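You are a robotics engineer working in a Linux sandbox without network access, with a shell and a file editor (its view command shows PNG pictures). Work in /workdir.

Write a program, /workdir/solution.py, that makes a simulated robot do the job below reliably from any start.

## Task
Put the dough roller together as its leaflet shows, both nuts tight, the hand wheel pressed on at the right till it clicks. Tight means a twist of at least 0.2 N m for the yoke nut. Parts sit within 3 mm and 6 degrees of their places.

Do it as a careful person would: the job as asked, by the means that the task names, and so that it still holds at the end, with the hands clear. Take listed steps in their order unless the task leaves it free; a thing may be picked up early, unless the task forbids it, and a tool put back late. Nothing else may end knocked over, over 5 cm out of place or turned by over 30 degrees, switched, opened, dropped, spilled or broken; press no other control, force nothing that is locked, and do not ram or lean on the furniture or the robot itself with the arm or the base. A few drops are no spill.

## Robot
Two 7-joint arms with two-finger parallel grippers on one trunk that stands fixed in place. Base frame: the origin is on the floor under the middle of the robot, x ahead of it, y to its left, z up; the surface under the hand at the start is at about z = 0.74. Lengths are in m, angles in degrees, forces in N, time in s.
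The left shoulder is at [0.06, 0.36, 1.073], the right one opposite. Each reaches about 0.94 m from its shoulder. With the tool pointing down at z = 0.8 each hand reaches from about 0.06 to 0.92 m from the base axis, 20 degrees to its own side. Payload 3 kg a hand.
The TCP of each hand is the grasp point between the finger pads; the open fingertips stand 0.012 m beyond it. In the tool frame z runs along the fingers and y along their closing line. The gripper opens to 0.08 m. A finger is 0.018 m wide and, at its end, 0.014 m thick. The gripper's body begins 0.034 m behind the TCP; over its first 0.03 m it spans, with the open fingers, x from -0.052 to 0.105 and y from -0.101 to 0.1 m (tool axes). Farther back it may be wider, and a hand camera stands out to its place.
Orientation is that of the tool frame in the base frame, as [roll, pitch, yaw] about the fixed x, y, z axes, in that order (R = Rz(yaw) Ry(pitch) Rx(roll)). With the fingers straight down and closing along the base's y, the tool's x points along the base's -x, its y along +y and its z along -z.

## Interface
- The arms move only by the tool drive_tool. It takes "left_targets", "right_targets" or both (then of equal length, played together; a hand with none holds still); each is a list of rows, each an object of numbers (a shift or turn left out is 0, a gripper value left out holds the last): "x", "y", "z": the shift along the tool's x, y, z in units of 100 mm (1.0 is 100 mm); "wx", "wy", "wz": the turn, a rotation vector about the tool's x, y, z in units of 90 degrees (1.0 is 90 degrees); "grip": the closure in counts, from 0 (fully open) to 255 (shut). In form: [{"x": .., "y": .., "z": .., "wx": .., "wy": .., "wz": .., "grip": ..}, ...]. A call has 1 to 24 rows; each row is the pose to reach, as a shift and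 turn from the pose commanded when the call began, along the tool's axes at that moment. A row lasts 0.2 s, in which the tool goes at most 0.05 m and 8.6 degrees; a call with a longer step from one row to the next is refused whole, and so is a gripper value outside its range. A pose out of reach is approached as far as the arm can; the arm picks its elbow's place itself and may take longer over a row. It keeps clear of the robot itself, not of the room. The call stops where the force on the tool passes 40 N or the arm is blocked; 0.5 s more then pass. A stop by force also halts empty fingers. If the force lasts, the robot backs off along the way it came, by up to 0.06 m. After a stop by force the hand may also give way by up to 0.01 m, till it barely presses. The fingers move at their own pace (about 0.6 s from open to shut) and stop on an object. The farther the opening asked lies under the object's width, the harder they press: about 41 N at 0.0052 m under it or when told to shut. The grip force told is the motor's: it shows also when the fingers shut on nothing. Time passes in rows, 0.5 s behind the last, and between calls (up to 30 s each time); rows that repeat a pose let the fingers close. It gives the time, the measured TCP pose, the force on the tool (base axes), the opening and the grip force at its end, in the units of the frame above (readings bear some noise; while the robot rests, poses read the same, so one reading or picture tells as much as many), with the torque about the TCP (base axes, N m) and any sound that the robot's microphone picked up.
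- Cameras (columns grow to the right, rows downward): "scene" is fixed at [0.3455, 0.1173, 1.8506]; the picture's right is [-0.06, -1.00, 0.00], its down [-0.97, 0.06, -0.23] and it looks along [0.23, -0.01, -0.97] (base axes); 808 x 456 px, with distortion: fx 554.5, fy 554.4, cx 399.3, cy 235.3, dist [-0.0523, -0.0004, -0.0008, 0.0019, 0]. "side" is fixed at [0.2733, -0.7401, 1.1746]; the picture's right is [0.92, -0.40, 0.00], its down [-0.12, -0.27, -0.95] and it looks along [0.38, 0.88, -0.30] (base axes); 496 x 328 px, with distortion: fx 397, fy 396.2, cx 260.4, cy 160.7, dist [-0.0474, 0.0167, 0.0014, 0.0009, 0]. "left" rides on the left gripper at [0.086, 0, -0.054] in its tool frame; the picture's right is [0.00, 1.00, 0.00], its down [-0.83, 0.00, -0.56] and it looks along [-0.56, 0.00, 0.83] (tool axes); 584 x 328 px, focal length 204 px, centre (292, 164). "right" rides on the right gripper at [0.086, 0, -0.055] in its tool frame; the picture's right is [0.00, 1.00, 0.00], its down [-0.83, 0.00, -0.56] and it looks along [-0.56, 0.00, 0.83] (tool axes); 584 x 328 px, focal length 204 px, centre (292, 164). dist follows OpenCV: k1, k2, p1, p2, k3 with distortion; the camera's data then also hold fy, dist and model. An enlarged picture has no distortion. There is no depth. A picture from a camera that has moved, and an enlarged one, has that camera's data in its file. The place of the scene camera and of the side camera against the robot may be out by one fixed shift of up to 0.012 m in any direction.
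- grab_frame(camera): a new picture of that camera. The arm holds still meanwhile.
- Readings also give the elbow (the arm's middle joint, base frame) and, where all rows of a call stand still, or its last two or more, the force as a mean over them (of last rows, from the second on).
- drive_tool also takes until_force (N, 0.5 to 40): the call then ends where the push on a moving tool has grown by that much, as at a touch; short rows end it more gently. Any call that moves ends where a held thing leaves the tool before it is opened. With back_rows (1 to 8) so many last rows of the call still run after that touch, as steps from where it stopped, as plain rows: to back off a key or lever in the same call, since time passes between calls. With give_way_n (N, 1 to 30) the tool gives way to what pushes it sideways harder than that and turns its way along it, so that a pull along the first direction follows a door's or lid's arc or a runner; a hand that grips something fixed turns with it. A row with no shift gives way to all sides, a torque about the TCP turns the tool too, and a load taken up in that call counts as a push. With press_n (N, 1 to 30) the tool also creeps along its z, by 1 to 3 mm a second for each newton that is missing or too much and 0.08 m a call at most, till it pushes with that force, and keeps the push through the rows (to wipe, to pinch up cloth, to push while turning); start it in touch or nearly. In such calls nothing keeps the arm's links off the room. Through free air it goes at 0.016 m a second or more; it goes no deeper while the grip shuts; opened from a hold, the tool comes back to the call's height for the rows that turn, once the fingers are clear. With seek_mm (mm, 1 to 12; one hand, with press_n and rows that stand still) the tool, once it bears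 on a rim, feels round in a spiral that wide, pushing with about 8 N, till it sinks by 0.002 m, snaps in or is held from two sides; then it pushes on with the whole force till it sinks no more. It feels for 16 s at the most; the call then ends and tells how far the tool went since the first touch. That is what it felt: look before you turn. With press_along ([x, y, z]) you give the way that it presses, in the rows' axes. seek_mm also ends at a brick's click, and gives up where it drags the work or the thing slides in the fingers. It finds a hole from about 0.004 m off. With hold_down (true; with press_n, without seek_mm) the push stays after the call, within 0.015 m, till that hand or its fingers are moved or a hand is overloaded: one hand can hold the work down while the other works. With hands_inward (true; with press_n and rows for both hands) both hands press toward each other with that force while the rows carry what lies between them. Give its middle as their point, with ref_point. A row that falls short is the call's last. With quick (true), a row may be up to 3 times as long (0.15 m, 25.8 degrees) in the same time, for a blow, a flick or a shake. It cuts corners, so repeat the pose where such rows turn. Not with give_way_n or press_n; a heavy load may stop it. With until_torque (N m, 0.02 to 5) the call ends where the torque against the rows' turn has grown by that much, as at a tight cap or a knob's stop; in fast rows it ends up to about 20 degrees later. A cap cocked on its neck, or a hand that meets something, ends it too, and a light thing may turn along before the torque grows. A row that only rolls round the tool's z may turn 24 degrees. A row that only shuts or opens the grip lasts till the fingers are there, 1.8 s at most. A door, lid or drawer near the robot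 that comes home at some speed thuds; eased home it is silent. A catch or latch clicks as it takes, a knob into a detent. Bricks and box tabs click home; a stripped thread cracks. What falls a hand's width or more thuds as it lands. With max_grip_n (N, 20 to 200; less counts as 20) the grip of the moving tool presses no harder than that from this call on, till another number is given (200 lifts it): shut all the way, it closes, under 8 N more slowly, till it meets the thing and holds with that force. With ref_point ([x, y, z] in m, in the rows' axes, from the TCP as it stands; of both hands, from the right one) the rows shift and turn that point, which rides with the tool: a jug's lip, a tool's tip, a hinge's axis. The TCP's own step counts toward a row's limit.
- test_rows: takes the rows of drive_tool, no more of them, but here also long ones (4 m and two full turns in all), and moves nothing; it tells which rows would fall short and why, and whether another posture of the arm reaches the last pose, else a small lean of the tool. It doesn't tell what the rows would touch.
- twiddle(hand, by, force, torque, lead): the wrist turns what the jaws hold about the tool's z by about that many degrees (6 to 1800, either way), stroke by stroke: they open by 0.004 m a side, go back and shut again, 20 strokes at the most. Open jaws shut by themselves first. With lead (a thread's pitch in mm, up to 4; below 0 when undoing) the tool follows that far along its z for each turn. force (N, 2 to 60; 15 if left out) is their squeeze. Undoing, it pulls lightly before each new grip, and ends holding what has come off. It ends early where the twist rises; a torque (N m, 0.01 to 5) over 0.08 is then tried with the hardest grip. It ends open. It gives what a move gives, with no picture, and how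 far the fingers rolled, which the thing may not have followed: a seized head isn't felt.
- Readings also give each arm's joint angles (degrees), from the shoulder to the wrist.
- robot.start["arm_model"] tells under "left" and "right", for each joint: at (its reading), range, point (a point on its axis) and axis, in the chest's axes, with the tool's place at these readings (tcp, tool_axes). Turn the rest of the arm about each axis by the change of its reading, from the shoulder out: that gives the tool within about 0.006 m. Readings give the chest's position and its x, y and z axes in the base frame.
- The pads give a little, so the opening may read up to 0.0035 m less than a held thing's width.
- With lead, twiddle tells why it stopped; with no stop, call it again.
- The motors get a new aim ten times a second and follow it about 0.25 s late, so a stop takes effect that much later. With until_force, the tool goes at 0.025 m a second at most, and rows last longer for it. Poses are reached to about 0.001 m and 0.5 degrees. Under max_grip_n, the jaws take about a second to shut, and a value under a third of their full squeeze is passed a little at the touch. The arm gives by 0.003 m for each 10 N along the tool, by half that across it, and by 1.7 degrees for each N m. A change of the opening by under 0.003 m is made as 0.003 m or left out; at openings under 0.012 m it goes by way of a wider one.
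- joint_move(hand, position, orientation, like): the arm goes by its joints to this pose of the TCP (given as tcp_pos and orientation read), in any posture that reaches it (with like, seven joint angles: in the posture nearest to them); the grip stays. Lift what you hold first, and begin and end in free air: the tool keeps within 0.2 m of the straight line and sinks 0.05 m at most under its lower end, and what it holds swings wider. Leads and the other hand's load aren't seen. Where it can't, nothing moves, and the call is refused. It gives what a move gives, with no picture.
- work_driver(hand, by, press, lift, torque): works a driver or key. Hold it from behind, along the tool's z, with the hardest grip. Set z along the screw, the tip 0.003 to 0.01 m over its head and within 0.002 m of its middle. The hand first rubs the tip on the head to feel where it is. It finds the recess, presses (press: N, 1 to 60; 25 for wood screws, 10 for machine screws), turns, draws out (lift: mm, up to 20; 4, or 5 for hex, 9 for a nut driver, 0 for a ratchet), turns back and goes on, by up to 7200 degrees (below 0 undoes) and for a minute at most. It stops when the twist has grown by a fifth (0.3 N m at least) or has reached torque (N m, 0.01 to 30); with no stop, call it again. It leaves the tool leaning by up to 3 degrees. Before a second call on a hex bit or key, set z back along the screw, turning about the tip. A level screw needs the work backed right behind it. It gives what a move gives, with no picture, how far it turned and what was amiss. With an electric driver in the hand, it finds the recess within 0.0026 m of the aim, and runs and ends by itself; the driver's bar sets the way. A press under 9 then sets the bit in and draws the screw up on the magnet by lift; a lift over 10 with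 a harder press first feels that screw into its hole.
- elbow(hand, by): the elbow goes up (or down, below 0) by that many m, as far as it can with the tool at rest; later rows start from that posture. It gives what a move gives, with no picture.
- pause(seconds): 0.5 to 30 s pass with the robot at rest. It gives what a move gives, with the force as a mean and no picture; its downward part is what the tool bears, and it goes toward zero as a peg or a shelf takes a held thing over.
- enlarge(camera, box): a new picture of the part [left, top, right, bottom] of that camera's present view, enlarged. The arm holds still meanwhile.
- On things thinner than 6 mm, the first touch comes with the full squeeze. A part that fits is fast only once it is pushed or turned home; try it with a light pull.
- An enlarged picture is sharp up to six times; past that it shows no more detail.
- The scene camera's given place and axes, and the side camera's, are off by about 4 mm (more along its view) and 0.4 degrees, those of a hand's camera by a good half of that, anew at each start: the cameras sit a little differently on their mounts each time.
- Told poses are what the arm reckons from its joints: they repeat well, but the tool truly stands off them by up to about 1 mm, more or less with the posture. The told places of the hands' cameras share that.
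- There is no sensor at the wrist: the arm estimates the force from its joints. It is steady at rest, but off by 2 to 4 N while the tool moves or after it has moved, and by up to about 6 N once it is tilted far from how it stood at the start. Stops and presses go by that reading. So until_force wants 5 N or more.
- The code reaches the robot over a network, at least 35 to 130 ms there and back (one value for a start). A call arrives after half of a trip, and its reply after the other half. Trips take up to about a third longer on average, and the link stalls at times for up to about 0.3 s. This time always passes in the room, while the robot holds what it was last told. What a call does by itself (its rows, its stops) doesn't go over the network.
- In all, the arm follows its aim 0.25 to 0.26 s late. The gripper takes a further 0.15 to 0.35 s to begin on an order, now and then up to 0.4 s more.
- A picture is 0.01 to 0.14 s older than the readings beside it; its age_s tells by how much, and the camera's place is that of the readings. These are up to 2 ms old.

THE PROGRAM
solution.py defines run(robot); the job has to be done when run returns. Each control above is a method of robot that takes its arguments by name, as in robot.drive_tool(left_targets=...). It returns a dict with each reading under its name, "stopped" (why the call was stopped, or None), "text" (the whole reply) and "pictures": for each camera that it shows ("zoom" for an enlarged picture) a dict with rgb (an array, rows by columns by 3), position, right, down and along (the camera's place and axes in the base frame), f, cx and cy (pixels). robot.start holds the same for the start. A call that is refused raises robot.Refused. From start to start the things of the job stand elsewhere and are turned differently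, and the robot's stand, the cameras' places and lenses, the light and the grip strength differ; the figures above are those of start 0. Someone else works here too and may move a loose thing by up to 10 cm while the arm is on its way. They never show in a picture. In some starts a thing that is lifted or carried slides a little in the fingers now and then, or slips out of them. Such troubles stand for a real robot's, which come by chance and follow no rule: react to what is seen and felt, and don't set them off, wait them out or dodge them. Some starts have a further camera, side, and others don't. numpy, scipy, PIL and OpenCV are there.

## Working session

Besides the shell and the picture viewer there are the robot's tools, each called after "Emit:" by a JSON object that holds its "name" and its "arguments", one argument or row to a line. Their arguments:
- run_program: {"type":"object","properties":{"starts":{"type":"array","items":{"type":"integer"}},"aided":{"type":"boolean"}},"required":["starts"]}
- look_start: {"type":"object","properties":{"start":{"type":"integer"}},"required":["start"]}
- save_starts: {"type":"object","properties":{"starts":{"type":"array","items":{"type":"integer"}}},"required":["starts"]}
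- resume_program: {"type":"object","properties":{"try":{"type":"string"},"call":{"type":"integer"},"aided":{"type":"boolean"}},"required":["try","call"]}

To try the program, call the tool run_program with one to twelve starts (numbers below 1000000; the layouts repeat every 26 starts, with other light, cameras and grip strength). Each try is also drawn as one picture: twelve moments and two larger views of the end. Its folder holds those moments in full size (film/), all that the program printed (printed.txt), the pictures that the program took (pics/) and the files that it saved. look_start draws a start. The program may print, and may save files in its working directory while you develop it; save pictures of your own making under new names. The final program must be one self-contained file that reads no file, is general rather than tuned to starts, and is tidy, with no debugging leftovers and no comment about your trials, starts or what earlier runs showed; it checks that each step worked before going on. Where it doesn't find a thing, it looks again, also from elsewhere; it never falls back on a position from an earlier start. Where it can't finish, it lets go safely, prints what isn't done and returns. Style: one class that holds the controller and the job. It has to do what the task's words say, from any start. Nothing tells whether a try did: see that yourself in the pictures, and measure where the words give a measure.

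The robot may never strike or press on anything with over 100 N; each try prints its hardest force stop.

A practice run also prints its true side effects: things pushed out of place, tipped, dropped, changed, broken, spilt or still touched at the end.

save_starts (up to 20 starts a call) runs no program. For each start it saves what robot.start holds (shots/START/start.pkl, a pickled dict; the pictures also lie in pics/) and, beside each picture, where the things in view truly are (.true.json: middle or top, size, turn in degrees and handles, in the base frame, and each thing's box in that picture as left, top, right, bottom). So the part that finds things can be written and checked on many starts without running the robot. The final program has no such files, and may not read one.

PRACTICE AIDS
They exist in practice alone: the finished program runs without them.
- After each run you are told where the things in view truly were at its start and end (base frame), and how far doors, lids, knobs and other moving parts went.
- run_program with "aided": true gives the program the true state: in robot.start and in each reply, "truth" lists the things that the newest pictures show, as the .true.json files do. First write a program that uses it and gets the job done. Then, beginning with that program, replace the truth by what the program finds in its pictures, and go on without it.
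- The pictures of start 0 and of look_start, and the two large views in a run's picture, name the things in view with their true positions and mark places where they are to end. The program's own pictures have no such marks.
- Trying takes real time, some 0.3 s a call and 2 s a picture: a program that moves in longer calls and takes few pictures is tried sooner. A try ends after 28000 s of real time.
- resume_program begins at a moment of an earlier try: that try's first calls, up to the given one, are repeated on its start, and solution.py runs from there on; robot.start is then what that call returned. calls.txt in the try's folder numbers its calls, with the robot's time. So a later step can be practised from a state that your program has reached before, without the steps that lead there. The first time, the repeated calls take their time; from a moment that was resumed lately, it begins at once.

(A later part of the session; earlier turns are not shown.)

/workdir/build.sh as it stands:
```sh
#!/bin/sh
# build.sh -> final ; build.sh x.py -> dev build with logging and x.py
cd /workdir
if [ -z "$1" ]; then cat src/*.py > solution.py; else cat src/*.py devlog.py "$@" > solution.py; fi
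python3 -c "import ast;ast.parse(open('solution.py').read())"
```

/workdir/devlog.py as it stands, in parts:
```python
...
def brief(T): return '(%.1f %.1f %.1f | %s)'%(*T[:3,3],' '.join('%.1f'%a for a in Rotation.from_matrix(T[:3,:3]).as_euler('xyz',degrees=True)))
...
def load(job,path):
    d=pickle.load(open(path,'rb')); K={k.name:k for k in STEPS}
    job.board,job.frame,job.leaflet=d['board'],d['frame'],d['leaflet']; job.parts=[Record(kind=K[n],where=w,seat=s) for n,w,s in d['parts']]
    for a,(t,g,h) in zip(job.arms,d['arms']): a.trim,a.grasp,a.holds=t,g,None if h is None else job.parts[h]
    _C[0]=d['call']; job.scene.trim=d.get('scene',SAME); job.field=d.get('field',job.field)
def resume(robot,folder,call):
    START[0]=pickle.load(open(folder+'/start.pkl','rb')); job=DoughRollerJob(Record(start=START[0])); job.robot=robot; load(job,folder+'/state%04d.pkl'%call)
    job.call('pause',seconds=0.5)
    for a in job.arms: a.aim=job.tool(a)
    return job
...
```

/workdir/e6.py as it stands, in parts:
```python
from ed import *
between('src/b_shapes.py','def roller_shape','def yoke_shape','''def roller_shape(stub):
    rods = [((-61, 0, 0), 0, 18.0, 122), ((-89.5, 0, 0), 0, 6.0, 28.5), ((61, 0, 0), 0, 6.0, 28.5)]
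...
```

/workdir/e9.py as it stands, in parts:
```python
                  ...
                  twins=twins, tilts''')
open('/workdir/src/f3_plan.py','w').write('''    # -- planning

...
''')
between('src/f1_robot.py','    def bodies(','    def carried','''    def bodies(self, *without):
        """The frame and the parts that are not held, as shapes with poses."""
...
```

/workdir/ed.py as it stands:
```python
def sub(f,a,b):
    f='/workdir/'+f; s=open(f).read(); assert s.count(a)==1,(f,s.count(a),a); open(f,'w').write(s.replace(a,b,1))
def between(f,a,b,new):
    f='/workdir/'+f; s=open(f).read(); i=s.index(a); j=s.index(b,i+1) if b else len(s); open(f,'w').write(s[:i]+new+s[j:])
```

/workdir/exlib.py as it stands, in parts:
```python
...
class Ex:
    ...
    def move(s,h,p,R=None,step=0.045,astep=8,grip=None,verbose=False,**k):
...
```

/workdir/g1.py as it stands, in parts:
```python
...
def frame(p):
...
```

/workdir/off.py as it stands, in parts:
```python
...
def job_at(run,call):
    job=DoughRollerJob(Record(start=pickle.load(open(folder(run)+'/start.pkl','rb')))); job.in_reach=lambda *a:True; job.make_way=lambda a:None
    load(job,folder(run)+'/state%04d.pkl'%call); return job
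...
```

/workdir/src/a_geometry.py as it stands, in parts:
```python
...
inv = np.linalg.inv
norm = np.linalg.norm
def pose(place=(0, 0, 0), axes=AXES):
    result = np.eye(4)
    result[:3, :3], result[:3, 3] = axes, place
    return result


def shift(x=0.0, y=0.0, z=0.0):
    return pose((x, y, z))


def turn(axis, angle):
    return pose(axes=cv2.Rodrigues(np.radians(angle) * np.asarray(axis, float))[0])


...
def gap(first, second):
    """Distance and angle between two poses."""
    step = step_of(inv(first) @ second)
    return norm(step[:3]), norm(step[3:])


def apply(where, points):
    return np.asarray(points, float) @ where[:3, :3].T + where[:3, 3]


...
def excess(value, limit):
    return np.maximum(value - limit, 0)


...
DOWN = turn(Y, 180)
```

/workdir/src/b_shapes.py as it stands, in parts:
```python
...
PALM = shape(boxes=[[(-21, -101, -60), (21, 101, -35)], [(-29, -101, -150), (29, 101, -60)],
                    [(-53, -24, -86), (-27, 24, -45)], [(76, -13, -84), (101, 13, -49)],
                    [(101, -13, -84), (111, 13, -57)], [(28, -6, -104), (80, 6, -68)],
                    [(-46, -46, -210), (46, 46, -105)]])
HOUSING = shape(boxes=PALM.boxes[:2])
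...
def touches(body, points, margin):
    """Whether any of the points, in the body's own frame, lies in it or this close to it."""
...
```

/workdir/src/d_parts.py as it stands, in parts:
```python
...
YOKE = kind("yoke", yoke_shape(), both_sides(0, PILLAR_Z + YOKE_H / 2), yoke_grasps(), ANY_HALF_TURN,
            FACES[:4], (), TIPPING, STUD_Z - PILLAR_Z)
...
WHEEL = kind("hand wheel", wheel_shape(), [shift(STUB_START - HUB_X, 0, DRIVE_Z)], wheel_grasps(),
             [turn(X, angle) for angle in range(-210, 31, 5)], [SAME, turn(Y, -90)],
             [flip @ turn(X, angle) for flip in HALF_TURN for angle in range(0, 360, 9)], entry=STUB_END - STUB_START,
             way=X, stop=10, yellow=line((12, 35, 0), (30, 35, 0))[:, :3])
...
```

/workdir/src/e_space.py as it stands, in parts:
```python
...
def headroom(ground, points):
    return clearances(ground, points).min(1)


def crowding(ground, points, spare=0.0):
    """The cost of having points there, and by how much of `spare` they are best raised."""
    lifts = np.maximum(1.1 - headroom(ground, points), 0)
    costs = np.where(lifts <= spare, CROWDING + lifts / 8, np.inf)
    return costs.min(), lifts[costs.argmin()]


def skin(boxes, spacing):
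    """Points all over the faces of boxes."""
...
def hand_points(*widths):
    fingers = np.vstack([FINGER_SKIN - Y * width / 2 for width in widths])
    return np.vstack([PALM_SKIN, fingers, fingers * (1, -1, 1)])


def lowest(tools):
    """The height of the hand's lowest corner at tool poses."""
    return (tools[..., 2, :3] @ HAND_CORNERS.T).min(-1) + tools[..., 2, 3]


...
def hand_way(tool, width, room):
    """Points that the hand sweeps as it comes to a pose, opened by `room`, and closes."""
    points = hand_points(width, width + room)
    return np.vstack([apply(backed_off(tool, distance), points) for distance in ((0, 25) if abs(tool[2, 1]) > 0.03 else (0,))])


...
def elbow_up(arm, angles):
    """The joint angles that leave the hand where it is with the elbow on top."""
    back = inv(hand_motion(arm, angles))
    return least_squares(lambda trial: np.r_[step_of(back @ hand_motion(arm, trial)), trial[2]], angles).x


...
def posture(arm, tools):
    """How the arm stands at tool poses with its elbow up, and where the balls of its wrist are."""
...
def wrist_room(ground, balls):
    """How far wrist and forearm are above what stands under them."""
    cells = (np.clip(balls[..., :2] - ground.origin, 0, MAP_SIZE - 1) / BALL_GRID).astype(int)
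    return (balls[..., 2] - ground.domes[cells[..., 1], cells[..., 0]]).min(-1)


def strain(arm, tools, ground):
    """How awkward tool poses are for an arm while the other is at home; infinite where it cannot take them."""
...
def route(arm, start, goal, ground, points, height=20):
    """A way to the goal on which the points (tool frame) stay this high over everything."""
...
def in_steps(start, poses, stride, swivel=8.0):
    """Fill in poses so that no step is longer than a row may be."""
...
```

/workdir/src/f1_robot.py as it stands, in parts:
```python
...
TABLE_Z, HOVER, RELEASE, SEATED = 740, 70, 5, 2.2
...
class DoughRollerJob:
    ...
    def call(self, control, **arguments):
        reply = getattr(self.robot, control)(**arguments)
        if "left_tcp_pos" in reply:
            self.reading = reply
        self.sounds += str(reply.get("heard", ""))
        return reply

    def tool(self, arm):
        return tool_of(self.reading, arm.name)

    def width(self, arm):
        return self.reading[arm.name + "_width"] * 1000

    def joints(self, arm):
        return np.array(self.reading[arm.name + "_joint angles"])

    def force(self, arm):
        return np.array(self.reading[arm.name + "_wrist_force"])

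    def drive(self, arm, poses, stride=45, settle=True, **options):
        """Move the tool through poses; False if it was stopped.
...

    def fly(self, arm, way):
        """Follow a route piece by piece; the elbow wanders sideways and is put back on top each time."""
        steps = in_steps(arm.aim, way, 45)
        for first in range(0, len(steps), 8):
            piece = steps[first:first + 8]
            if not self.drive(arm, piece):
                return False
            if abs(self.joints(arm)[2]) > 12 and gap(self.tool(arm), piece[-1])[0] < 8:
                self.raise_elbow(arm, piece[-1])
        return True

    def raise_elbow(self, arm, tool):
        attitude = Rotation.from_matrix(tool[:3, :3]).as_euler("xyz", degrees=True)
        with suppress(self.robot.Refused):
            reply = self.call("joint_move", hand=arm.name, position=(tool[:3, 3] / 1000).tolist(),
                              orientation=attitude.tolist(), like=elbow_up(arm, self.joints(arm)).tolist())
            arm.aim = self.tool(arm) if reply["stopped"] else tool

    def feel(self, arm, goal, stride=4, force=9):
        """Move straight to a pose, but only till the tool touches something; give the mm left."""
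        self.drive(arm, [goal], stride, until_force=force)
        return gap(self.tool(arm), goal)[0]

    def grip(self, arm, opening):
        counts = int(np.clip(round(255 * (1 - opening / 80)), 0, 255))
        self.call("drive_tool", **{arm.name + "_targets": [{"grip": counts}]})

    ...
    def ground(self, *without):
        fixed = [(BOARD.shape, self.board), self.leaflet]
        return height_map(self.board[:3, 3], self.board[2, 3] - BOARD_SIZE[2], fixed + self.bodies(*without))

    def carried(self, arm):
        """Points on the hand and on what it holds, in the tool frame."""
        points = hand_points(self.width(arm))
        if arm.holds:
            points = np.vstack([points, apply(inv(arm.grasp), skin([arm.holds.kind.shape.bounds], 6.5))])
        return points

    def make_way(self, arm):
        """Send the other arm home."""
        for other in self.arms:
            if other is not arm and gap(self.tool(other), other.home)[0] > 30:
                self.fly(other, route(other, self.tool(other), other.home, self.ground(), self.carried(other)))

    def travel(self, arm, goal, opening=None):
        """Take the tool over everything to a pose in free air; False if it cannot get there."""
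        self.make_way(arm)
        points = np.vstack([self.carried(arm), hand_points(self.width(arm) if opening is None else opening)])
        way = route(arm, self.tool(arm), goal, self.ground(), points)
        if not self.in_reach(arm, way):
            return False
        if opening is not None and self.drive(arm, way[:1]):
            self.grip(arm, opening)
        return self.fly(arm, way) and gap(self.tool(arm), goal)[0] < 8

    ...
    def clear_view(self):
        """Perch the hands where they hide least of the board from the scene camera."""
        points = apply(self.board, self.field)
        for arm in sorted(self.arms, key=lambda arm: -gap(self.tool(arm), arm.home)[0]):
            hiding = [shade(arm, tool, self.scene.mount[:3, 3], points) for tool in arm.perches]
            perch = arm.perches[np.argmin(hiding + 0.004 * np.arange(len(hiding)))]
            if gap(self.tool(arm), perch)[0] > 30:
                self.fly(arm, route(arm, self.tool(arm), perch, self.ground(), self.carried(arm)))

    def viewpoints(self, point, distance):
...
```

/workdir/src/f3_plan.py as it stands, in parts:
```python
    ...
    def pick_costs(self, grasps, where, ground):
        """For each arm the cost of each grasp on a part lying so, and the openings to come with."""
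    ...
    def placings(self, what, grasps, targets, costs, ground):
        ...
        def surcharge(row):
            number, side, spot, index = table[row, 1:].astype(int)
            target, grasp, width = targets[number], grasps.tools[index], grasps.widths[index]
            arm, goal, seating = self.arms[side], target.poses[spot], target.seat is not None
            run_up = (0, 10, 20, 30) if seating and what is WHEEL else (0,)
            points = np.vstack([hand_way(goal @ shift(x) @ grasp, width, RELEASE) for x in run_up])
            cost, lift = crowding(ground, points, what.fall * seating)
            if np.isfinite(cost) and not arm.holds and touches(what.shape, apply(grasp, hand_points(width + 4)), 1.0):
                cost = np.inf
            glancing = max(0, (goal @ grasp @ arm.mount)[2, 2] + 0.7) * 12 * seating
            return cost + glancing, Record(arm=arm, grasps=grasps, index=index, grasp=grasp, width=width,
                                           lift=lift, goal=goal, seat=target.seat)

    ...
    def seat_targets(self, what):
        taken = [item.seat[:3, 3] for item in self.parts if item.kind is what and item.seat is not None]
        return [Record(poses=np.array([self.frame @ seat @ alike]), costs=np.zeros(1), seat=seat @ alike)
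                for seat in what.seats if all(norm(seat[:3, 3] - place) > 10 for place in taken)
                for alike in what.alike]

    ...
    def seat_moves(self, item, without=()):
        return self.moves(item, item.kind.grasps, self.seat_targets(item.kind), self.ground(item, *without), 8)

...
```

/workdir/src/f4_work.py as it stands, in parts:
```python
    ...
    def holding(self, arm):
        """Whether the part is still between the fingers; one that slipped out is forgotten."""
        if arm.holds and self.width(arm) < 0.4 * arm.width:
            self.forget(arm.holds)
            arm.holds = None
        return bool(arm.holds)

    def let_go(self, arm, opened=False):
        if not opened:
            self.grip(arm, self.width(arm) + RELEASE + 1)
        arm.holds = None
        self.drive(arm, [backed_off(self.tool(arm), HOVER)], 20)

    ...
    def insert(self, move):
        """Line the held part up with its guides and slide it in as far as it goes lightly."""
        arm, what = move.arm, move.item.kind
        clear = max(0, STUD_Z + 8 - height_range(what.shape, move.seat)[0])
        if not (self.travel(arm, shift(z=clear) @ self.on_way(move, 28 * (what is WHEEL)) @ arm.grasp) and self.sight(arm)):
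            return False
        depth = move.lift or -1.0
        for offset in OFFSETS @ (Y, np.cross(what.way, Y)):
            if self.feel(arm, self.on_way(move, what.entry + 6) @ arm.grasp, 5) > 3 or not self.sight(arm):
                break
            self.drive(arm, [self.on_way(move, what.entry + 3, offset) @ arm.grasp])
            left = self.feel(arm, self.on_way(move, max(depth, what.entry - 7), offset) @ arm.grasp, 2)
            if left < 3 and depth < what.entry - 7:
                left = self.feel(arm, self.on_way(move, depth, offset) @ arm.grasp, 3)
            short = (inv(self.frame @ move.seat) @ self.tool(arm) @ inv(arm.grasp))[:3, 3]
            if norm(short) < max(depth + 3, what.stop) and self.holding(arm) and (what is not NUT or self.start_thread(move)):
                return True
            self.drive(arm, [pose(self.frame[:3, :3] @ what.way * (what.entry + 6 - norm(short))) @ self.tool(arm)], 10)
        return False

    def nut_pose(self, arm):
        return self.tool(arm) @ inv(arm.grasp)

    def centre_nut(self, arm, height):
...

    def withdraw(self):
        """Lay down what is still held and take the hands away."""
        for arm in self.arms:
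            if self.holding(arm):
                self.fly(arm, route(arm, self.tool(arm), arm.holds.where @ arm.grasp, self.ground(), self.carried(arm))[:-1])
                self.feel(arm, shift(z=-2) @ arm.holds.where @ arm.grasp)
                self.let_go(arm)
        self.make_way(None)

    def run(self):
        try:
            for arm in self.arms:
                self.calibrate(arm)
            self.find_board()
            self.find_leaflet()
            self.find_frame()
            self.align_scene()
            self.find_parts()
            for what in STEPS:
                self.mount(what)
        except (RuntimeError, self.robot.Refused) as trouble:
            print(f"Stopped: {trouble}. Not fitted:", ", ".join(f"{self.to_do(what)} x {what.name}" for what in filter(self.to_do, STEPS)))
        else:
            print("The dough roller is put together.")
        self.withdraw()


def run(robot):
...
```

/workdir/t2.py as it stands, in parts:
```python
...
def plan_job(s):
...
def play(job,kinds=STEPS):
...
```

```bash
cd /workdir && export OMP_NUM_THREADS=1 && python3 - <<'E'
from ed import *
sub('src/b_shapes.py','''[(-53, -24, -86), (-27, 24, -45)], [(76, -13, -84), (101, 13, -49)],
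                    [(101, -13, -84), (111, 13, -57)], [(28, -6, -104), (80, 6, -68)],
                    [(-46, -46, -210), (46, 46, -105)]])''','''[(-53, -24, -86), (-27, 24, -45)], [(-38, -24, -50), (-21, 24, -41)],
                    [(76, -13, -84), (101, 13, -49)], [(101, -13, -84), (111, 13, -57)],
                    [(28, -6, -104), (80, 6, -68)], [(-46, -46, -210), (46, 46, -105)]])''')
between('src/f1_robot.py','    def fly(self','    def feel(self','''    def fly(self, arm, way):
        """Follow a route piece by piece; the elbow wanders sideways and is put back on top each time."""
        steps = in_steps(arm.aim, way, 45)
        for first in range(0, len(steps), 8):
            piece = steps[first:first + 8]
            if not self.drive(arm, piece):
                return False
            if abs(self.joints(arm)[2]) > 12 and gap(self.tool(arm), piece[-1])[0] < 8:
                self.change_posture(arm, piece[-1], elbow_up(arm, self.joints(arm)))
        return True

    def change_posture(self, arm, tool, angles):
        attitude = Rotation.from_matrix(tool[:3, :3]).as_euler("xyz", degrees=True)
        with suppress(self.robot.Refused):
            reply = self.call("joint_move", hand=arm.name, position=(tool[:3, 3] / 1000).tolist(),
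                              orientation=attitude.tolist(), like=list(map(float, angles)))
            arm.aim = self.tool(arm) if reply["stopped"] else tool

    def unwind(self, arm):
        """A wrist that has flipped over gets stuck; it is put right high above the table."""
        roll, bend = self.joints(arm)[4:6]
        if bend < 0 or abs(roll) > 145:
            self.drive(arm, [shift(z=excess(arm.shoulder[2], arm.aim[2, 3])) @ arm.aim])
            self.change_posture(arm, arm.home, [angle for _, _, angle in arm.joints])

''')
between('src/f1_robot.py','    def make_way(self','    def travel(self','''    def go(self, arm, goal):
        """Take the tool over everything toward a pose, as far as it gets."""
        if gap(self.tool(arm), goal)[0] > 30:
            self.unwind(arm)
            self.fly(arm, route(arm, self.tool(arm), goal, self.ground(), self.carried(arm)))

    def make_way(self, arm):
        """Get one arm ready to move, and send the other home."""
        for other in self.arms:
            if other is not arm:
                self.go(other, other.home)
        self.unwind(arm)

''')
sub('src/f1_robot.py','''            perch = arm.perches[np.argmin(hiding + 0.004 * np.arange(len(hiding)))]
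            if gap(self.tool(arm), perch)[0] > 30:
                self.fly(arm, route(arm, self.tool(arm), perch, self.ground(), self.carried(arm)))
''','''            self.go(arm, arm.perches[np.argmin(hiding + 0.004 * np.arange(len(hiding)))])
''')
between('src/f4_work.py','    def withdraw(self','    def run(self','''    def withdraw(self):
        """Lay what is still held back where it came from, and take the hands away."""
        for arm in self.arms:
            if self.holding(arm):
                self.go(arm, shift(z=45) @ arm.holds.where @ arm.grasp)
                self.feel(arm, shift(z=-2) @ arm.holds.where @ arm.grasp)
                self.let_go(arm)
        for arm in sorted(self.arms, key=lambda arm: -gap(self.tool(arm), arm.home)[0]):
            self.go(arm, arm.home)

''')
sub('src/f4_work.py','''        depth = move.lift or -1.0
''','''        depth, jams = move.lift or -1.0, 0
''')
sub('src/f4_work.py','''            self.drive(arm, [pose(self.frame[:3, :3] @ what.way * (what.entry + 6 - norm(short))) @ self.tool(arm)], 10)
        return False
''','''            self.drive(arm, [pose(self.frame[:3, :3] @ what.way * (what.entry + 6 - norm(short))) @ self.tool(arm)], 10)
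            jams += norm(short) < what.entry - 14
            if jams > 2:
                break
        return False
''')
E
(python3 t2.py 0 1 2 3 4 5 6 > tmp/a.txt 2>&1 &  python3 t2.py 7 8 9 10 11 12 > tmp/b.txt 2>&1; wait); cat tmp/a.txt tmp/b.txt
```

```text
0 18s bea:l4 rough(bea l 32 m90) relay(bea r 10 m90) bea:l5 dri:l1 spa:r0 spa:l1 pre:l0 yok:l0 yok:r1 nut:r0 nut:l0 chu:l0 chu:l1 han:r1
1 49s bea:r4 bea:l4 drag(dri l 5 m0) drag(dri l 4 m0) relay(dri l 12 m0) dri:l0 spa:l0 spa:l3 pre:l3 yok:r1 yok:l1 nut:l0 nut:l0 chu:l0 chu:l1 han:r1
2 13s bea:l4 bea:l4 dri:l0 spa:l0 spa:r8 pre:l0 yok:r0 yok:r1 nut:l0 nut:l0 chu:l0 chu:l1 han:r1
3 23s bea:l4 rough(bea r 6 m0) bea:r4 drag(dri r 2 m0) dri:r3 spa:r0 relay(spa l 1 m0) spa:l0 pre:r5 yok:r1 yok:r2 nut:l0 nut:r2 chu:r1 chu:l1 han:r1
4 82s bea:l4 bea:l8 relay(spa l 1 m0) drag(dri l 6 m0) drag(dri l 5 m0) dri:l10 spa:l0 rough(spa l 33 m90) relay(spa r 3 m90) spa:r0 pre:l3 yok:r0 relay(yok l 2 m4) yok:r0 nut:r0 nut:l0 chu:l0 chu:l0 FAIL hand wheel[338. 103.  39.]
5 13s bea:l5 bea:l8 dri:l1 spa:l1 spa:l3 pre:l0 yok:l0 yok:l1 nut:l2 nut:l4 chu:l1 chu:l2 han:l0
6 15s bea:l8 relay(bea l 33 m90) relay(bea r 12 m90) bea:l6 dri:l0 spa:l0 spa:l5 pre:l0 yok:l2 yok:l4 nut:l2 nut:l3 chu:l1 chu:l1 han:l0
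7 31s bea:l4 bea:l11 drag(dri l 2 m0) dri:l4 spa:l0 spa:r4 pre:l1 yok:l0 rough(yok r 5 m0) yok:r0 nut:l0 nut:l1 chu:l1 chu:r1 han:r1
8 18s bea:l4 bea:l4 dri:l1 spa:l1 spa:l3 pre:l0 relay(yok l 4 m0) yok:l0 relay(yok l 1 m0) yok:l0 nut:l1 nut:l2 chu:l1 chu:l1 han:l1
9 54s bea:l4 relay(bea l 32 m90) relay(bea l 8 m90) bea:r4 relay(pre l 2 m0) drag(dri l 6 m0) drag(dri l 7 m0) relay(dri l 13 m0) dri:l0 spa:l0 relay(spa l 2 m0) spa:l0 pre:l0 yok:r0 yok:l2 nut:l0 nut:l3 chu:l0 chu:r1 han:r1
10 44s bea:l6 relay(bea l 4 m0) bea:r4 drag(dri l 5 m0) drag(dri l 4 m0) relay(dri l 11 m0) dri:l0 spa:l1 spa:l1 pre:l3 relay(yok r 1 m0) yok:l0 relay(yok l 1 m0) yok:l0 nut:l0 nut:l0 chu:l0 chu:r1 han:r1
11 15s bea:l6 relay(bea l 8 m90) bea:l4 dri:l0 spa:l0 spa:l1 pre:l0 yok:r0 yok:l0 nut:l0 nut:r0 chu:r0 chu:r1 han:r1
12 13s bea:l5 bea:l9 dri:l0 spa:l0 relay(spa l 5 m90) spa:l0 pre:l0 yok:l1 yok:l2 nut:l1 nut:l1 chu:l1 chu:l2 han:l0
```

```bash
cd /workdir && export OMP_NUM_THREADS=1 && python3 lg.py 031_start30 | tail -3 | cut -c1-400; grep -A14 "< plan <move hand wheel" runs/031_start30/log.txt | grep -E "plan|feel|^ *\. " | cut -c1-220; cat > t30.py <<'E'
from t2 import *
job=plan_job(4); play(job,[])
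w=[p for p in job.parts if p.kind is WHEEL][0]; w.seat=None
print(brief(job.board),brief(job.frame),brief(w.where), [a.shoulder for a in job.arms])
g=job.ground(w); costs,op=job.pick_costs(WHEEL.grasps,w.where,g)
print(np.isfinite(costs).sum(1),len(WHEEL.grasps.tools))
T=np.array([t.poses[0] for t in job.seat_targets(WHEEL)])
for side,arm in enumerate(job.arms):
    use=np.flatnonzero(np.isfinite(costs[side])); tools=T[:,None]@WHEEL.grasps.tools[use]
    s=strain(arm,tools,g); print(arm.name,np.isfinite(s).sum(), (np.isfinite(s)&(lowest(tools)>753)).sum())
    P=posture(arm,tools); ok=(lowest(tools)>753)&(tools[...,2,2]<-0.4)
    print(ok.sum(),[(n,int((ok&c).sum())) for n,c in dict(stretch=P.stretch<710,bend=P.bend>7,roll=P.roll<130,room=wrist_room(g,P.balls)>2).items()])
    n=0
    for i,j in zip(*np.nonzero(np.isfinite(s)&ok)):
        pts=np.vstack([hand_way(T[i]@shift(x)@WHEEL.grasps.tools[use[j]],WHEEL.grasps.widths[use[j]],RELEASE) for x in (0,10,20,30)])
        c=crowding(g,pts)[0]
        if np.isfinite(c) and n<10: n+=1; print(brief(WHEEL.grasps.tools[use[j]]),i,s[i,j],costs[side,use[j]],c,touches(WHEEL.shape,apply(WHEEL.grasps.tools[use[j]],hand_points(WHEEL.grasps.widths[use[j]]+4)),1.0))
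E
python3 t30.py
```

```text
<move chute left cost 0.3 lift 0.0 w 14/30 to S(0.0 -48.0 84.7 | 0.0 0.0 0. #1020 L0.75/172 f0.4 f0.8 S0.60/122,F0.49 f0.3 S0.60/107,F0.26 f0.3 f1.0 C0.54/128 [-0.18 -0.16  0.07] 
<move chute left cost 0.3 lift 0.0 w 14/30 to S(0.0 48.0 84.7 | 0.0 0.0 180 #1053 L0.73/172 f0.3 f0.4 S0.55/108,F0.53 f0.7 S0.56/90,F0.26 f0.4 f1.4 C0.76/126 [ 0.24 -0.3   0.3 ] 
<move hand wheel right cost 6.6 lift 0.0 w 11/27 to S(101.8 0.0 66.7 | 30.0 #1080 L0.55/121 f0.6 f0.5 S0.55/141,F0.50 f1.0 S0.47/42,F0.62 f0.8 f1.1 !1115 drive_tool right  heard: snap C0.55/54 [-0.36 -0.12 -0.13]
< plan <move hand wheel right cost 6.6 lift 0.0 w 11/27 grasp (23.1 39.0 6.9 | -149.8 -6.9 176.0) to S(101.8 0.0 66.7 | 30.0 0.0 0.0)> cpu 3.5
   . 1088  (329.3 -417.1 1172.7 | 180.0 0.0 168.1) F [-0.3, 2.3, 0.4] T [-0.1, -0.13, -0.15] w 27.0 
   . 1095 9 (491.6 -336.3 800.2 | -151.4 -7.0 41.0) F [0.6, 0.2, 0.6] T [-0.04, -0.08, 0.1] w 27.0 
   feel left 0.6 [-0.12 -0.58  0.12] wrist err [7. 7. 1.] [-3. 12.  6.] bend 55 str 411 Q right [-7.0, 20.4, 3.4, 136.9, 34.3, 44.7, 104.3]
   . 1096  (491.4 -336.3 800.0 | -151.5 -6.9 40.5) F [0.3, 0.2, 0.1] T [-0.05, -0.1, 0.1] w 10.4 
   . 1097 16 (491.8 -336.1 830.2 | -151.4 -6.9 40.5) F [1.7, 2.1, -1.4] T [-0.08, 0.04, -0.08] w 10.4 
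   feel left 0.5 [-0.02 -0.45 -0.2 ] wrist err [6. 7. 2.] [-3. 11.  6.] bend 58 str 407 Q right [-6.7, 15.7, 2.7, 137.9, 32.9, 47.9, 106.7]
(648.9 20.8 752.0 | 0.0 0.0 -135.0) (687.0 -14.0 752.0 | 0.0 0.0 -59.6) (482.4 -291.1 791.4 | 8.9 0.4 -134.8) [array([  60.,  360., 1073.]), array([  60., -360., 1073.])]
[140 327] 1100
left 619 619
2718 [('stretch', 751), ('bend', 2678), ('roll', 2718), ('room', 2662)]
right 1809 1809
5329 [('stretch', 2537), ('bend', 4958), ('roll', 5178), ('room', 4489)]
```

```bash
cd /workdir && export OMP_NUM_THREADS=1 && grep -A40 "< plan <move hand wheel" runs/031_start30/log.txt | grep -E "plan|feel|^ *\. " | cut -c1-220 | tail -9; cat >> t30.py <<'E'
def byb(job,g,tool): return [round(float(min(headroom(g,apply(shift(*(job.frame[:3,0]*x))@tool,skin([b+np.array([[-1.],[1.]])],6.5)))[0] for x in (0,10,20,30))),1) for b in PALM.boxes]
j2=job_at('031_start30',1080); w2=[p for p in j2.parts if p.kind is WHEEL][0]; g2=j2.ground(w2)
G=pose((23.1,39.0,6.9),Rotation.from_euler('xyz',(-149.8,-6.9,176.0),degrees=True).as_matrix())
for jb,gg in((job,g),(j2,g2)):
    tool=jb.frame@WHEEL.seats[0]@turn(X,30)@G; print(brief(jb.frame),brief(tool),byb(jb,gg,tool),strain(jb.arms[1],tool,gg),posture(jb.arms[1],tool))
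print([short(m) for m in j2.seat_moves(w2)])
E
python3 t30.py | tail -n +7
```

```text
   feel left 1.1 [-0.97 -0.38 -0.18] wrist err [ 0. -5. -1.] [ 6. -3. -1.] bend 70 str 672 Q right [9.9, 54.9, 12.0, 68.8, -2.0, 57.1, 78.2]
   . 1109  (776.4 -107.0 845.4 | 178.4 -7.9 119.9) F [3.3, -5.3, -1.7] T [0.22, 0.12, 0.01] w 10.4 
   . 1110  (776.1 -107.1 845.4 | 178.4 -7.8 119.9) F [4.6, -6.6, -1.9] T [0.19, 0.1, 0.04] w 10.4 
   . 1111  (776.1 -106.9 845.4 | 178.4 -7.7 119.9) F [5.2, -7.7, -1.8] T [0.17, 0.11, 0.05] w 10.4 
   . 1112  (775.7 -106.6 845.4 | 178.3 -7.6 119.9) F [5.8, -8.6, -2.0] T [0.08, 0.04, 0.11] w 10.4 
   . 1113  (775.4 -106.6 845.5 | 178.3 -7.5 119.9) F [6.4, -9.1, -1.8] T [0.05, 0.01, 0.11] w 10.4 
   . 1114  (775.4 -106.2 845.6 | 178.4 -7.4 119.9) F [6.8, -10.4, -2.0] T [-0.03, -0.01, 0.17] w 10.4 
   . 1115  (775.0 -105.7 845.8 | 178.4 -7.5 119.7) F [8.5, -10.3, -1.4] T [-0.03, 0.08, 0.15] w 10.4 
  . 1116  (775.2 -106.2 845.5 | 178.4 -7.8 119.7) F [0.5, 0.6, -0.3] T [0.04, 0.08, 0.03] w 16.5 
(687.0 -14.0 752.0 | 0.0 0.0 -59.6) (776.4 -106.3 844.2 | 180.0 -8.0 120.4) [-14.0, -10.4, -34.7, -10.5, 13.5, 24.9, 28.2, 19.6] 0.46065297430995517 namespace(stretch=array(678.37), bend=np.float64(60.514231274488154), roll=np.float64(8.954760615908661), twist=np.float64(-72.89730356484982), balls=array([[ 701.88, -137.2 , 1054.67],
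       [ 709.8 , -170.97, 1050.02],
       [ 717.71, -204.75, 1045.38],
       [ 725.63, -238.52, 1040.73],
       [ 660.52, -249.16, 1065.27],
       [ 589.76, -235.68, 1093.13],
       [ 516.74, -212.54, 1122.31]]))
(687.3 -14.5 752.0 | -0.1 0.0 -60.2) (775.8 -107.8 844.1 | -180.0 -8.0 119.8) [17.9, 25.4, -8.8, 21.5, 13.5, 24.9, 29.0, 47.9] 0.40834686551629057 namespace(stretch=array(677.19), bend=np.float64(60.24004130847562), roll=np.float64(9.021882657308593), twist=np.float64(-73.39705813745546), balls=array([[ 701.27, -138.6 , 1054.68],
       [ 709.08, -172.4 , 1050.02],
       [ 716.89, -206.2 , 1045.35],
       [ 724.7 , -239.99, 1040.69],
       [ 659.69, -250.48, 1065.54],
       [ 589.11, -236.83, 1093.73],
       [ 516.29, -213.52, 1123.25]]))
[]
```

```bash
cd /workdir && export OMP_NUM_THREADS=1 && cat > t31.py <<'E'
from t2 import *
for s in range(13):
    job=plan_job(s); print(s,brief(job.board),'frame',brief(inv(job.board)@job.frame),'leaf',brief(inv(job.board)@job.leaflet[1]),job.leaflet[0].bounds[0,0])
for f in sorted(glob.glob('runs/031_*')):
    d=pickle.load(open(sorted(glob.glob(f+'/state*'))[-1],'rb')); print(f[5:],brief(inv(d['board'])@d['leaflet'][1]),d['leaflet'][0].bounds[0,0])
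E
python3 t31.py
```

```text
0 (643.9 70.9 752.0 | 0.0 0.0 -90.1) frame (6.8 43.1 0.0 | 0.0 0.0 -129.1) leaf (-38.7 212.1 -12.0 | 0.0 0.0 0.7) -218.0
1 (645.7 19.5 752.0 | 0.0 0.0 -134.8) frame (1.0 32.4 0.0 | 0.0 0.0 -0.0) leaf (76.0 211.0 -12.0 | 0.0 0.0 2.6) -218.0
2 (543.6 71.3 752.0 | 0.0 0.0 -90.1) frame (2.4 -12.6 0.0 | 0.0 0.0 87.1) leaf (36.3 219.5 -12.0 | 0.0 0.0 1.4) -218.0
3 (611.3 -155.9 752.0 | 0.0 0.0 -135.1) frame (1.6 66.3 0.0 | 0.0 0.0 -89.4) leaf (-56.5 200.7 -12.0 | 0.0 0.0 1.1) -218.0
4 (648.9 20.8 752.0 | 0.0 0.0 -135.0) frame (-2.4 51.5 0.0 | 0.0 0.0 75.4) leaf (0.0 175.0 -12.0 | 0.0 0.0 0.0) -310.0
5 (444.3 419.0 752.0 | 0.0 0.0 -90.1) frame (-1.1 30.7 0.0 | 0.0 0.0 0.0) leaf (-12.9 182.8 -12.0 | 0.0 0.0 0.6) -218.0
6 (441.7 386.5 752.0 | 0.0 0.0 -90.4) frame (4.7 -28.7 0.0 | 0.0 0.0 95.3) leaf (-22.6 214.1 -12.0 | 0.0 0.0 -1.6) -218.0
7 (614.3 -17.6 752.0 | 0.0 0.0 -134.8) frame (59.4 61.3 0.0 | 0.0 0.0 173.3) leaf (0.0 175.0 -12.0 | 0.0 0.0 0.0) -310.0
8 (445.2 369.1 752.0 | 0.0 0.0 -90.2) frame (-35.1 60.6 0.0 | 0.0 0.0 -86.6) leaf (0.0 175.0 -12.0 | 0.0 0.0 0.0) -310.0
9 (645.8 18.2 752.0 | 0.0 0.0 -134.6) frame (0.2 31.3 0.0 | 0.0 0.0 -0.0) leaf (-65.9 207.9 -12.0 | 0.0 0.0 -5.2) -218.0
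10 (648.5 17.1 752.0 | 0.0 0.0 -134.8) frame (1.2 28.7 0.0 | 0.0 0.0 -0.1) leaf (-0.0 175.0 -12.0 | 0.0 0.0 -0.0) -310.0
11 (642.4 69.9 752.0 | 0.0 0.0 -89.7) frame (0.1 32.6 0.0 | 0.0 0.0 0.1) leaf (98.6 179.5 -12.0 | 0.0 0.0 -0.7) -218.0
12 (495.9 422.9 752.0 | 0.0 0.0 -90.2) frame (2.8 29.1 0.0 | 0.0 0.0 -0.2) leaf (22.7 200.6 -12.0 | 0.0 0.0 -0.2) -218.0
031_start26 (-33.6 214.2 -12.0 | 0.0 0.0 0.2) -218.0
031_start28 (35.1 220.6 -12.0 | 0.0 0.0 0.5) -218.0
031_start29 (-55.5 200.8 -12.0 | 0.0 0.0 1.8) -218.0
031_start30 (-67.9 195.7 -12.0 | 0.0 0.0 -3.9) -218.0
031_start31 (-10.4 181.3 -12.0 | 0.0 0.0 0.9) -218.0
031_start32 (-19.1 212.3 -12.0 | 0.0 0.0 -0.5) -218.0
031_start33 (-50.1 212.0 -12.0 | 0.0 0.0 8.0) -218.0
031_start34 (75.2 201.0 -12.0 | 0.0 0.0 -6.6) -218.0
031_start35 (-62.8 210.1 -12.0 | 0.0 0.0 -4.1) -218.0
031_start36 (-4.5 220.9 -12.0 | 0.0 0.0 3.0) -218.0
031_start37 (100.1 179.9 -12.0 | 0.0 0.0 -0.9) -218.0
031_start38 (23.1 200.5 -12.0 | 0.0 0.0 -0.2) -218.0
```

```bash
cd /workdir && export OMP_NUM_THREADS=1 && python3 - <<'E'
from ed import *
sub('src/b_shapes.py','[(-53, -24, -86), (-27, 24, -45)], [(-38, -24, -50), (-21, 24, -41)]','[(-51, -22, -86), (-27, 22, -45)], [(-38, -22, -50), (-21, 22, -41)]')
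sub('src/f3_plan.py','(0, 10, 20, 30) if','(0, 12, 24) if')
E
cat > x30.py <<'E'
def run(robot):
    job=resume(robot,'/workdir/runs/031_start32',272); arm=job.arms[0]
    arm.holds=[p for p in job.parts if p.kind is YOKE][-1]; arm.width=job.width(arm); arm.grasp=inv(shift(z=30)@arm.holds.where)@job.tool(arm)
    print(job.joints(arm),brief(job.tool(arm)))
    job.unwind(arm); print(job.joints(arm),brief(job.tool(arm)),job.reading['text'][:300])
    job.withdraw(); print(job.joints(arm),brief(job.tool(arm)))
    # touch the leaflet
    L=job.leaflet[1]; P=apply(L@shift(0,6,5)@turn(X,60),(0,120,0)); R=(L@turn(X,25)@turn(Z,90)@DOWN)[:3,:3]
    for R in (R,(pose(axes=R)@turn(Z,180))[:3,:3]):
        T=pose(P,R)@shift(z=-12)
        print('strain',strain(arm,T,job.ground()))
    R=(L@turn(X,25)@turn(Z,-90)@DOWN)[:3,:3]; T=pose(P,R)@shift(z=-12)
    print(job.travel(arm,T@shift(z=-50),0)); print('left',job.feel(arm,T@shift(z=25),2,6),job.force(arm),job.reading['stopped'])
    job.call('grab_frame',camera='left'); job.call('grab_frame',camera='scene')
    job.drive(arm,[T@shift(z=-60)]); job.withdraw()
E
./build.sh x30.py; python3 t30.py | tail -1
```

```text
['<move hand wheel right cost 2.5 lift 0.0 w 11/27 grasp (23.1 37.1 7.7 | -164.9 -7.7 177.9) to S(101.8 0.0 66.7 | 25.0 0.0 0.0)>', '<move hand wheel right cost 3.2 lift 0.0 w 11/27 grasp (22.7 37.5 4.3 | -149.8 -6.9 176.0) to S(101.8 0.0 66.7 | 30.0 0.0 0.0)>']
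```

Emit:
{"name": "resume_program", "arguments": {
  "try": "031_start32",
  "call": 288
}}

```text
start 32: the program ran to its end; ended at 431 s after 28 calls; force stops 0; side effects: none; picture: runs/032_start32/film.png
truly, at the start (base frame, m): roller frame middle [0.413, 0.382, 0.818], turned 5.0 degrees; drive roller middle [0.562, 0.649, 0.772], turned 0.0 degrees; pressure roller middle [0.492, 0.658, 0.772], turned 1.0 degrees; bronze bearing middle [0.633, 0.685, 0.752], turned 10.0 degrees; blue spacer middle [0.326, 0.716, 0.77], turned -93.0 degrees; roller yoke middle [0.558, 0.13, 0.758], turned 22.0 degrees; dough chute middle [0.327, 0.612, 0.759], turned -90.0 degrees; bronze bearing middle [0.346, 0.52, 0.763], turned -123.0 degrees; blue spacer middle [0.277, 0.441, 0.77], turned 4.0 degrees; roller yoke middle [0.33, 0.237, 0.758], turned 25.0 degrees; dough chute middle [0.378, 0.041, 0.759], turned -49.0 degrees; yoke nut middle [0.441, 0.241, 0.759], turned 138.0 degrees; yoke nut middle [0.446, 0.174, 0.759], turned -110.0 degrees; hand wheel middle [0.545, 0.037, 0.792], turned -180.0 degrees; dough roller board middle [0.443, 0.383, 0.755], turned -90.0 degrees; lid finial middle [0.74, 0.517, 1.386], turned -90.0 degrees
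truly, at the end (base frame, m): roller frame middle [0.413, 0.382, 0.818], turned 5.0 degrees; drive roller middle [0.422, 0.383, 0.818], turned 95.0 degrees; pressure roller middle [0.414, 0.382, 0.855], turned -85.0 degrees; bronze bearing middle [0.339, 0.375, 0.808], turned 5.0 degrees; blue spacer middle [0.488, 0.388, 0.837], turned -175.0 degrees; roller yoke middle [0.558, 0.13, 0.758], turned 22.0 degrees; dough chute middle [0.327, 0.612, 0.759], turned -90.0 degrees; bronze bearing middle [0.488, 0.389, 0.808], turned -175.0 degrees; blue spacer middle [0.338, 0.375, 0.837], turned -175.0 degrees; roller yoke middle [0.329, 0.238, 0.758], turned 25.0 degrees; dough chute middle [0.378, 0.041, 0.759], turned -49.0 degrees; yoke nut middle [0.441, 0.241, 0.759], turned 138.0 degrees; yoke nut middle [0.446, 0.174, 0.759], turned -110.0 degrees; hand wheel middle [0.545, 0.037, 0.792], turned 180.0 degrees; dough roller board middle [0.443, 0.383, 0.755], turned -90.0 degrees
[  79.3   25.9  -64.9  156.  -109.3  -19.6  -25.7] (329.9 238.4 798.7 | 179.9 -7.1 25.1)
[ 122.7   14.2 -101.1  145.9 -163.8  -32.9   33.6] (330.4 238.2 918.4 | 180.0 -7.2 25.0) time: 389.8
left_tcp_pos: [0.3304, 0.2382, 0.9184]
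left_orientation: [180.0, -7.2, 25.0]
left_wrist_force: [-1.0, -0.1, -1.4]
left_torque: [-0.02, -0.15, -0.16]
left_width: 0.0593
left_grasp_force: 31.1
left_joint angles: [122.7, 14.2, -101.1, 145.9, -163.8, -32.9, 33.6]
left_elbow: [0.0939, 0.264, 
[-12.1 -52.8   0.1 147.5  -0.1  85.4   0.1] (329.3 417.6 1173.4 | 179.8 0.0 -167.9)
strain inf
strain inf
True
left 35.86820731628582 [0.2 1.  0.3] stopped in row 22 (left hand): the force on the tool changed by as much as was asked; the commanded pose now lies on the row's line, as far along as the tool got
```

```bash
cd /workdir && cat runs/032_start32/log.txt | cut -c1-300 | head -30; tail -n +289 runs/032_start32/calls.txt | head -20; cat runs/032_start32/calls.txt | tail -30 | head -16
```

```text
  . 273  (328.9 -417.0 1172.9 | -179.9 -0.2 168.1) F [-0.5, 0.9, 0.2] T [-0.15, -0.13, 0.08] w 79.9 
  ! 274 drive_tool left  left hand out of reach, approached as far as the arm can: row 4 (row 4: joint 5, 6 at its end (1 is at the shoulder); short by 0.037 m and 0.0 degrees)
> withdraw #275 t390
   ! 276 drive_tool left  left hand out of reach, approached as far as the arm can: row 1 (row 1: joint 5, 6 at its end (1 is at the shoulder); short by 0.037 m and 0.0 degrees)
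   ! 280 drive_tool left stopped in row 12 (left hand): the force on the tool changed by as much as was asked; the commanded pose now l 
   . 280 9 (329.4 238.6 768.3 | -179.9 -7.0 25.0) F [-1.4, 0.2, 0.8] T [0.08, -0.25, 0.05] w 59.3 
   feel left 1.7 [ 0.47 -0.25 -1.6 ] wrist err [107. -17.  11.] [247. -39.  25.] bend -6 str 227 Q left [48.4, 22.0, -32.5, 150.9, -127.3, -8.4, -8.7]
   . 281  (329.4 238.6 768.3 | -179.9 -7.0 25.0) F [-1.2, 0.5, 0.0] T [0.05, -0.24, 0.04] w 65.3 
   ! 283 drive_tool left  left hand out of reach, approached as far as the arm can: row 3 (row 3: joint 5, 6 at its end (1 is at the shoulder); short by 0.037 m and 0.0 degrees)
   . 288  (329.3 417.6 1173.4 | 179.8 0.0 -167.9) F [-0.5, 1.9, -1.4] T [0.0, 0.01, -0.09] w 0.0 
  ! 293 drive_tool left stopped in row 22 (left hand): the force on the tool changed by as much as was asked; the commanded pose now l 
  . 293 6 (712.1 406.5 870.0 | 179.8 -25.0 0.2) F [0.2, 1.0, 0.3] T [-0.05, 0.12, 0.07] w 0.0 
  feel left 35.9 [ 14.76  -0.94 -32.68] wrist err [ 2. 13.  0.] [-11.  12.  -6.] bend 5 str 490 Q left [-13.7, 28.9, 8.4, 121.3, -9.3, 5.4, -177.9]
> withdraw #296 t423
289 388.2 s pause
290 389.8 s drive_tool
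291 390.7 s drive_tool
292 392.5 s drive_tool
293 395.9 s drive_tool
294 397.2 s drive_tool
295 398.6 s drive_tool
296 399.9 s drive_tool
297 404.9 s joint_move
298 405.9 s drive_tool
299 406.3 s test_rows
300 407.1 s drive_tool
301 408.6 s drive_tool
302 410.9 s drive_tool
303 413.1 s drive_tool
304 415.4 s drive_tool
305 416.6 s drive_tool
306 421.5 s drive_tool
307 421.6 s grab_frame
308 421.7 s grab_frame
284 380.3 s drive_tool
285 383.2 s drive_tool
286 384.9 s drive_tool
287 386.9 s drive_tool
288 387.1 s test_rows
289 388.2 s pause
290 389.8 s drive_tool
291 390.7 s drive_tool
292 392.5 s drive_tool
293 395.9 s drive_tool
294 397.2 s drive_tool
295 398.6 s drive_tool
296 399.9 s drive_tool
297 404.9 s joint_move
298 405.9 s drive_tool
299 406.3 s test_rows
```

```bash
cd /workdir && cat > x30.py <<'E'
def run(robot):
    job=resume(robot,'/workdir/runs/031_start32',272); arm=job.arms[0]
    usual=[float(a) for _,_,a in arm.joints]
    def jm(T,like):
        try:
            job.call('joint_move',hand='left',position=(T[:3,3]/1000).tolist(),orientation=Rotation.from_matrix(T[:3,:3]).as_euler('xyz',degrees=True).tolist(),**({'like':like} if like else {}))
            print('ok',job.joints(arm),brief(job.tool(arm)),job.reading['stopped'],job.width(arm)); return True
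        except robot.Refused as e: print('refused',str(e)[:330])
    job.drive(arm,[shift(z=270)@arm.aim]); T=job.tool(arm); print(job.joints(arm),brief(T))
    up=shift(z=100)@T
    for name,G,like in (('home',arm.home,usual),('perch3',arm.perches[3],usual),('perch3 own yaw',pose(arm.perches[3][:3,3],T[:3,:3]),usual),('up',up,usual),('here',T,usual),('home any',arm.home,None)):
        print(name,end=' ')
        if jm(G,like): break
E
./build.sh x30.py
```

```text
(no output)
```

Emit:
{"name": "resume_program", "arguments": {
  "try": "031_start32",
  "call": 288
}}

```text
start 32: the program ran to its end; ended at 390 s after 8 calls; force stops 0; side effects: sheeter yoke1 is still touched; picture: runs/033_start32/film.png
truly, at the start (base frame, m): roller frame middle [0.413, 0.382, 0.818], turned 5.0 degrees; drive roller middle [0.562, 0.649, 0.772], turned 0.0 degrees; pressure roller middle [0.492, 0.658, 0.772], turned 1.0 degrees; bronze bearing middle [0.633, 0.685, 0.752], turned 10.0 degrees; blue spacer middle [0.326, 0.716, 0.77], turned -93.0 degrees; roller yoke middle [0.558, 0.13, 0.758], turned 22.0 degrees; dough chute middle [0.327, 0.612, 0.759], turned -90.0 degrees; bronze bearing middle [0.346, 0.52, 0.763], turned -123.0 degrees; blue spacer middle [0.277, 0.441, 0.77], turned 4.0 degrees; roller yoke middle [0.33, 0.237, 0.758], turned 25.0 degrees; dough chute middle [0.378, 0.041, 0.759], turned -49.0 degrees; yoke nut middle [0.441, 0.241, 0.759], turned 138.0 degrees; yoke nut middle [0.446, 0.174, 0.759], turned -110.0 degrees; hand wheel middle [0.545, 0.037, 0.792], turned -180.0 degrees; dough roller board middle [0.443, 0.383, 0.755], turned -90.0 degrees; lid finial middle [0.74, 0.517, 1.386], turned -90.0 degrees
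truly, at the end (base frame, m): roller frame middle [0.413, 0.382, 0.818], turned 5.0 degrees; drive roller middle [0.422, 0.383, 0.818], turned 95.0 degrees; pressure roller middle [0.414, 0.382, 0.855], turned -85.0 degrees; blue spacer middle [0.488, 0.388, 0.837], turned -175.0 degrees; roller yoke middle [0.558, 0.13, 0.758], turned 22.0 degrees; dough chute middle [0.327, 0.612, 0.759], turned -90.0 degrees; blue spacer middle [0.338, 0.375, 0.837], turned -175.0 degrees; roller yoke middle [0.329, 0.238, 0.909], turned 25.0 degrees; dough chute middle [0.378, 0.041, 0.759], turned -49.0 degrees; yoke nut middle [0.441, 0.241, 0.759], turned 138.0 degrees; yoke nut middle [0.446, 0.174, 0.759], turned -110.0 degrees; hand wheel middle [0.545, 0.037, 0.792], turned 180.0 degrees; dough roller board middle [0.443, 0.383, 0.755], turned -90.0 degrees
[ 124.8   14.4 -103.2  146.3 -163.4  -32.7   33.3] (329.8 238.1 919.4 | 179.6 -7.4 25.3)
home refused it found no way there; nothing moved
perch3 refused it found no way there; nothing moved
perch3 own yaw refused it found no way there; nothing moved
up refused it found no way there; nothing moved
here refused it found no way there; nothing moved
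home any refused it found no way there; nothing moved
```

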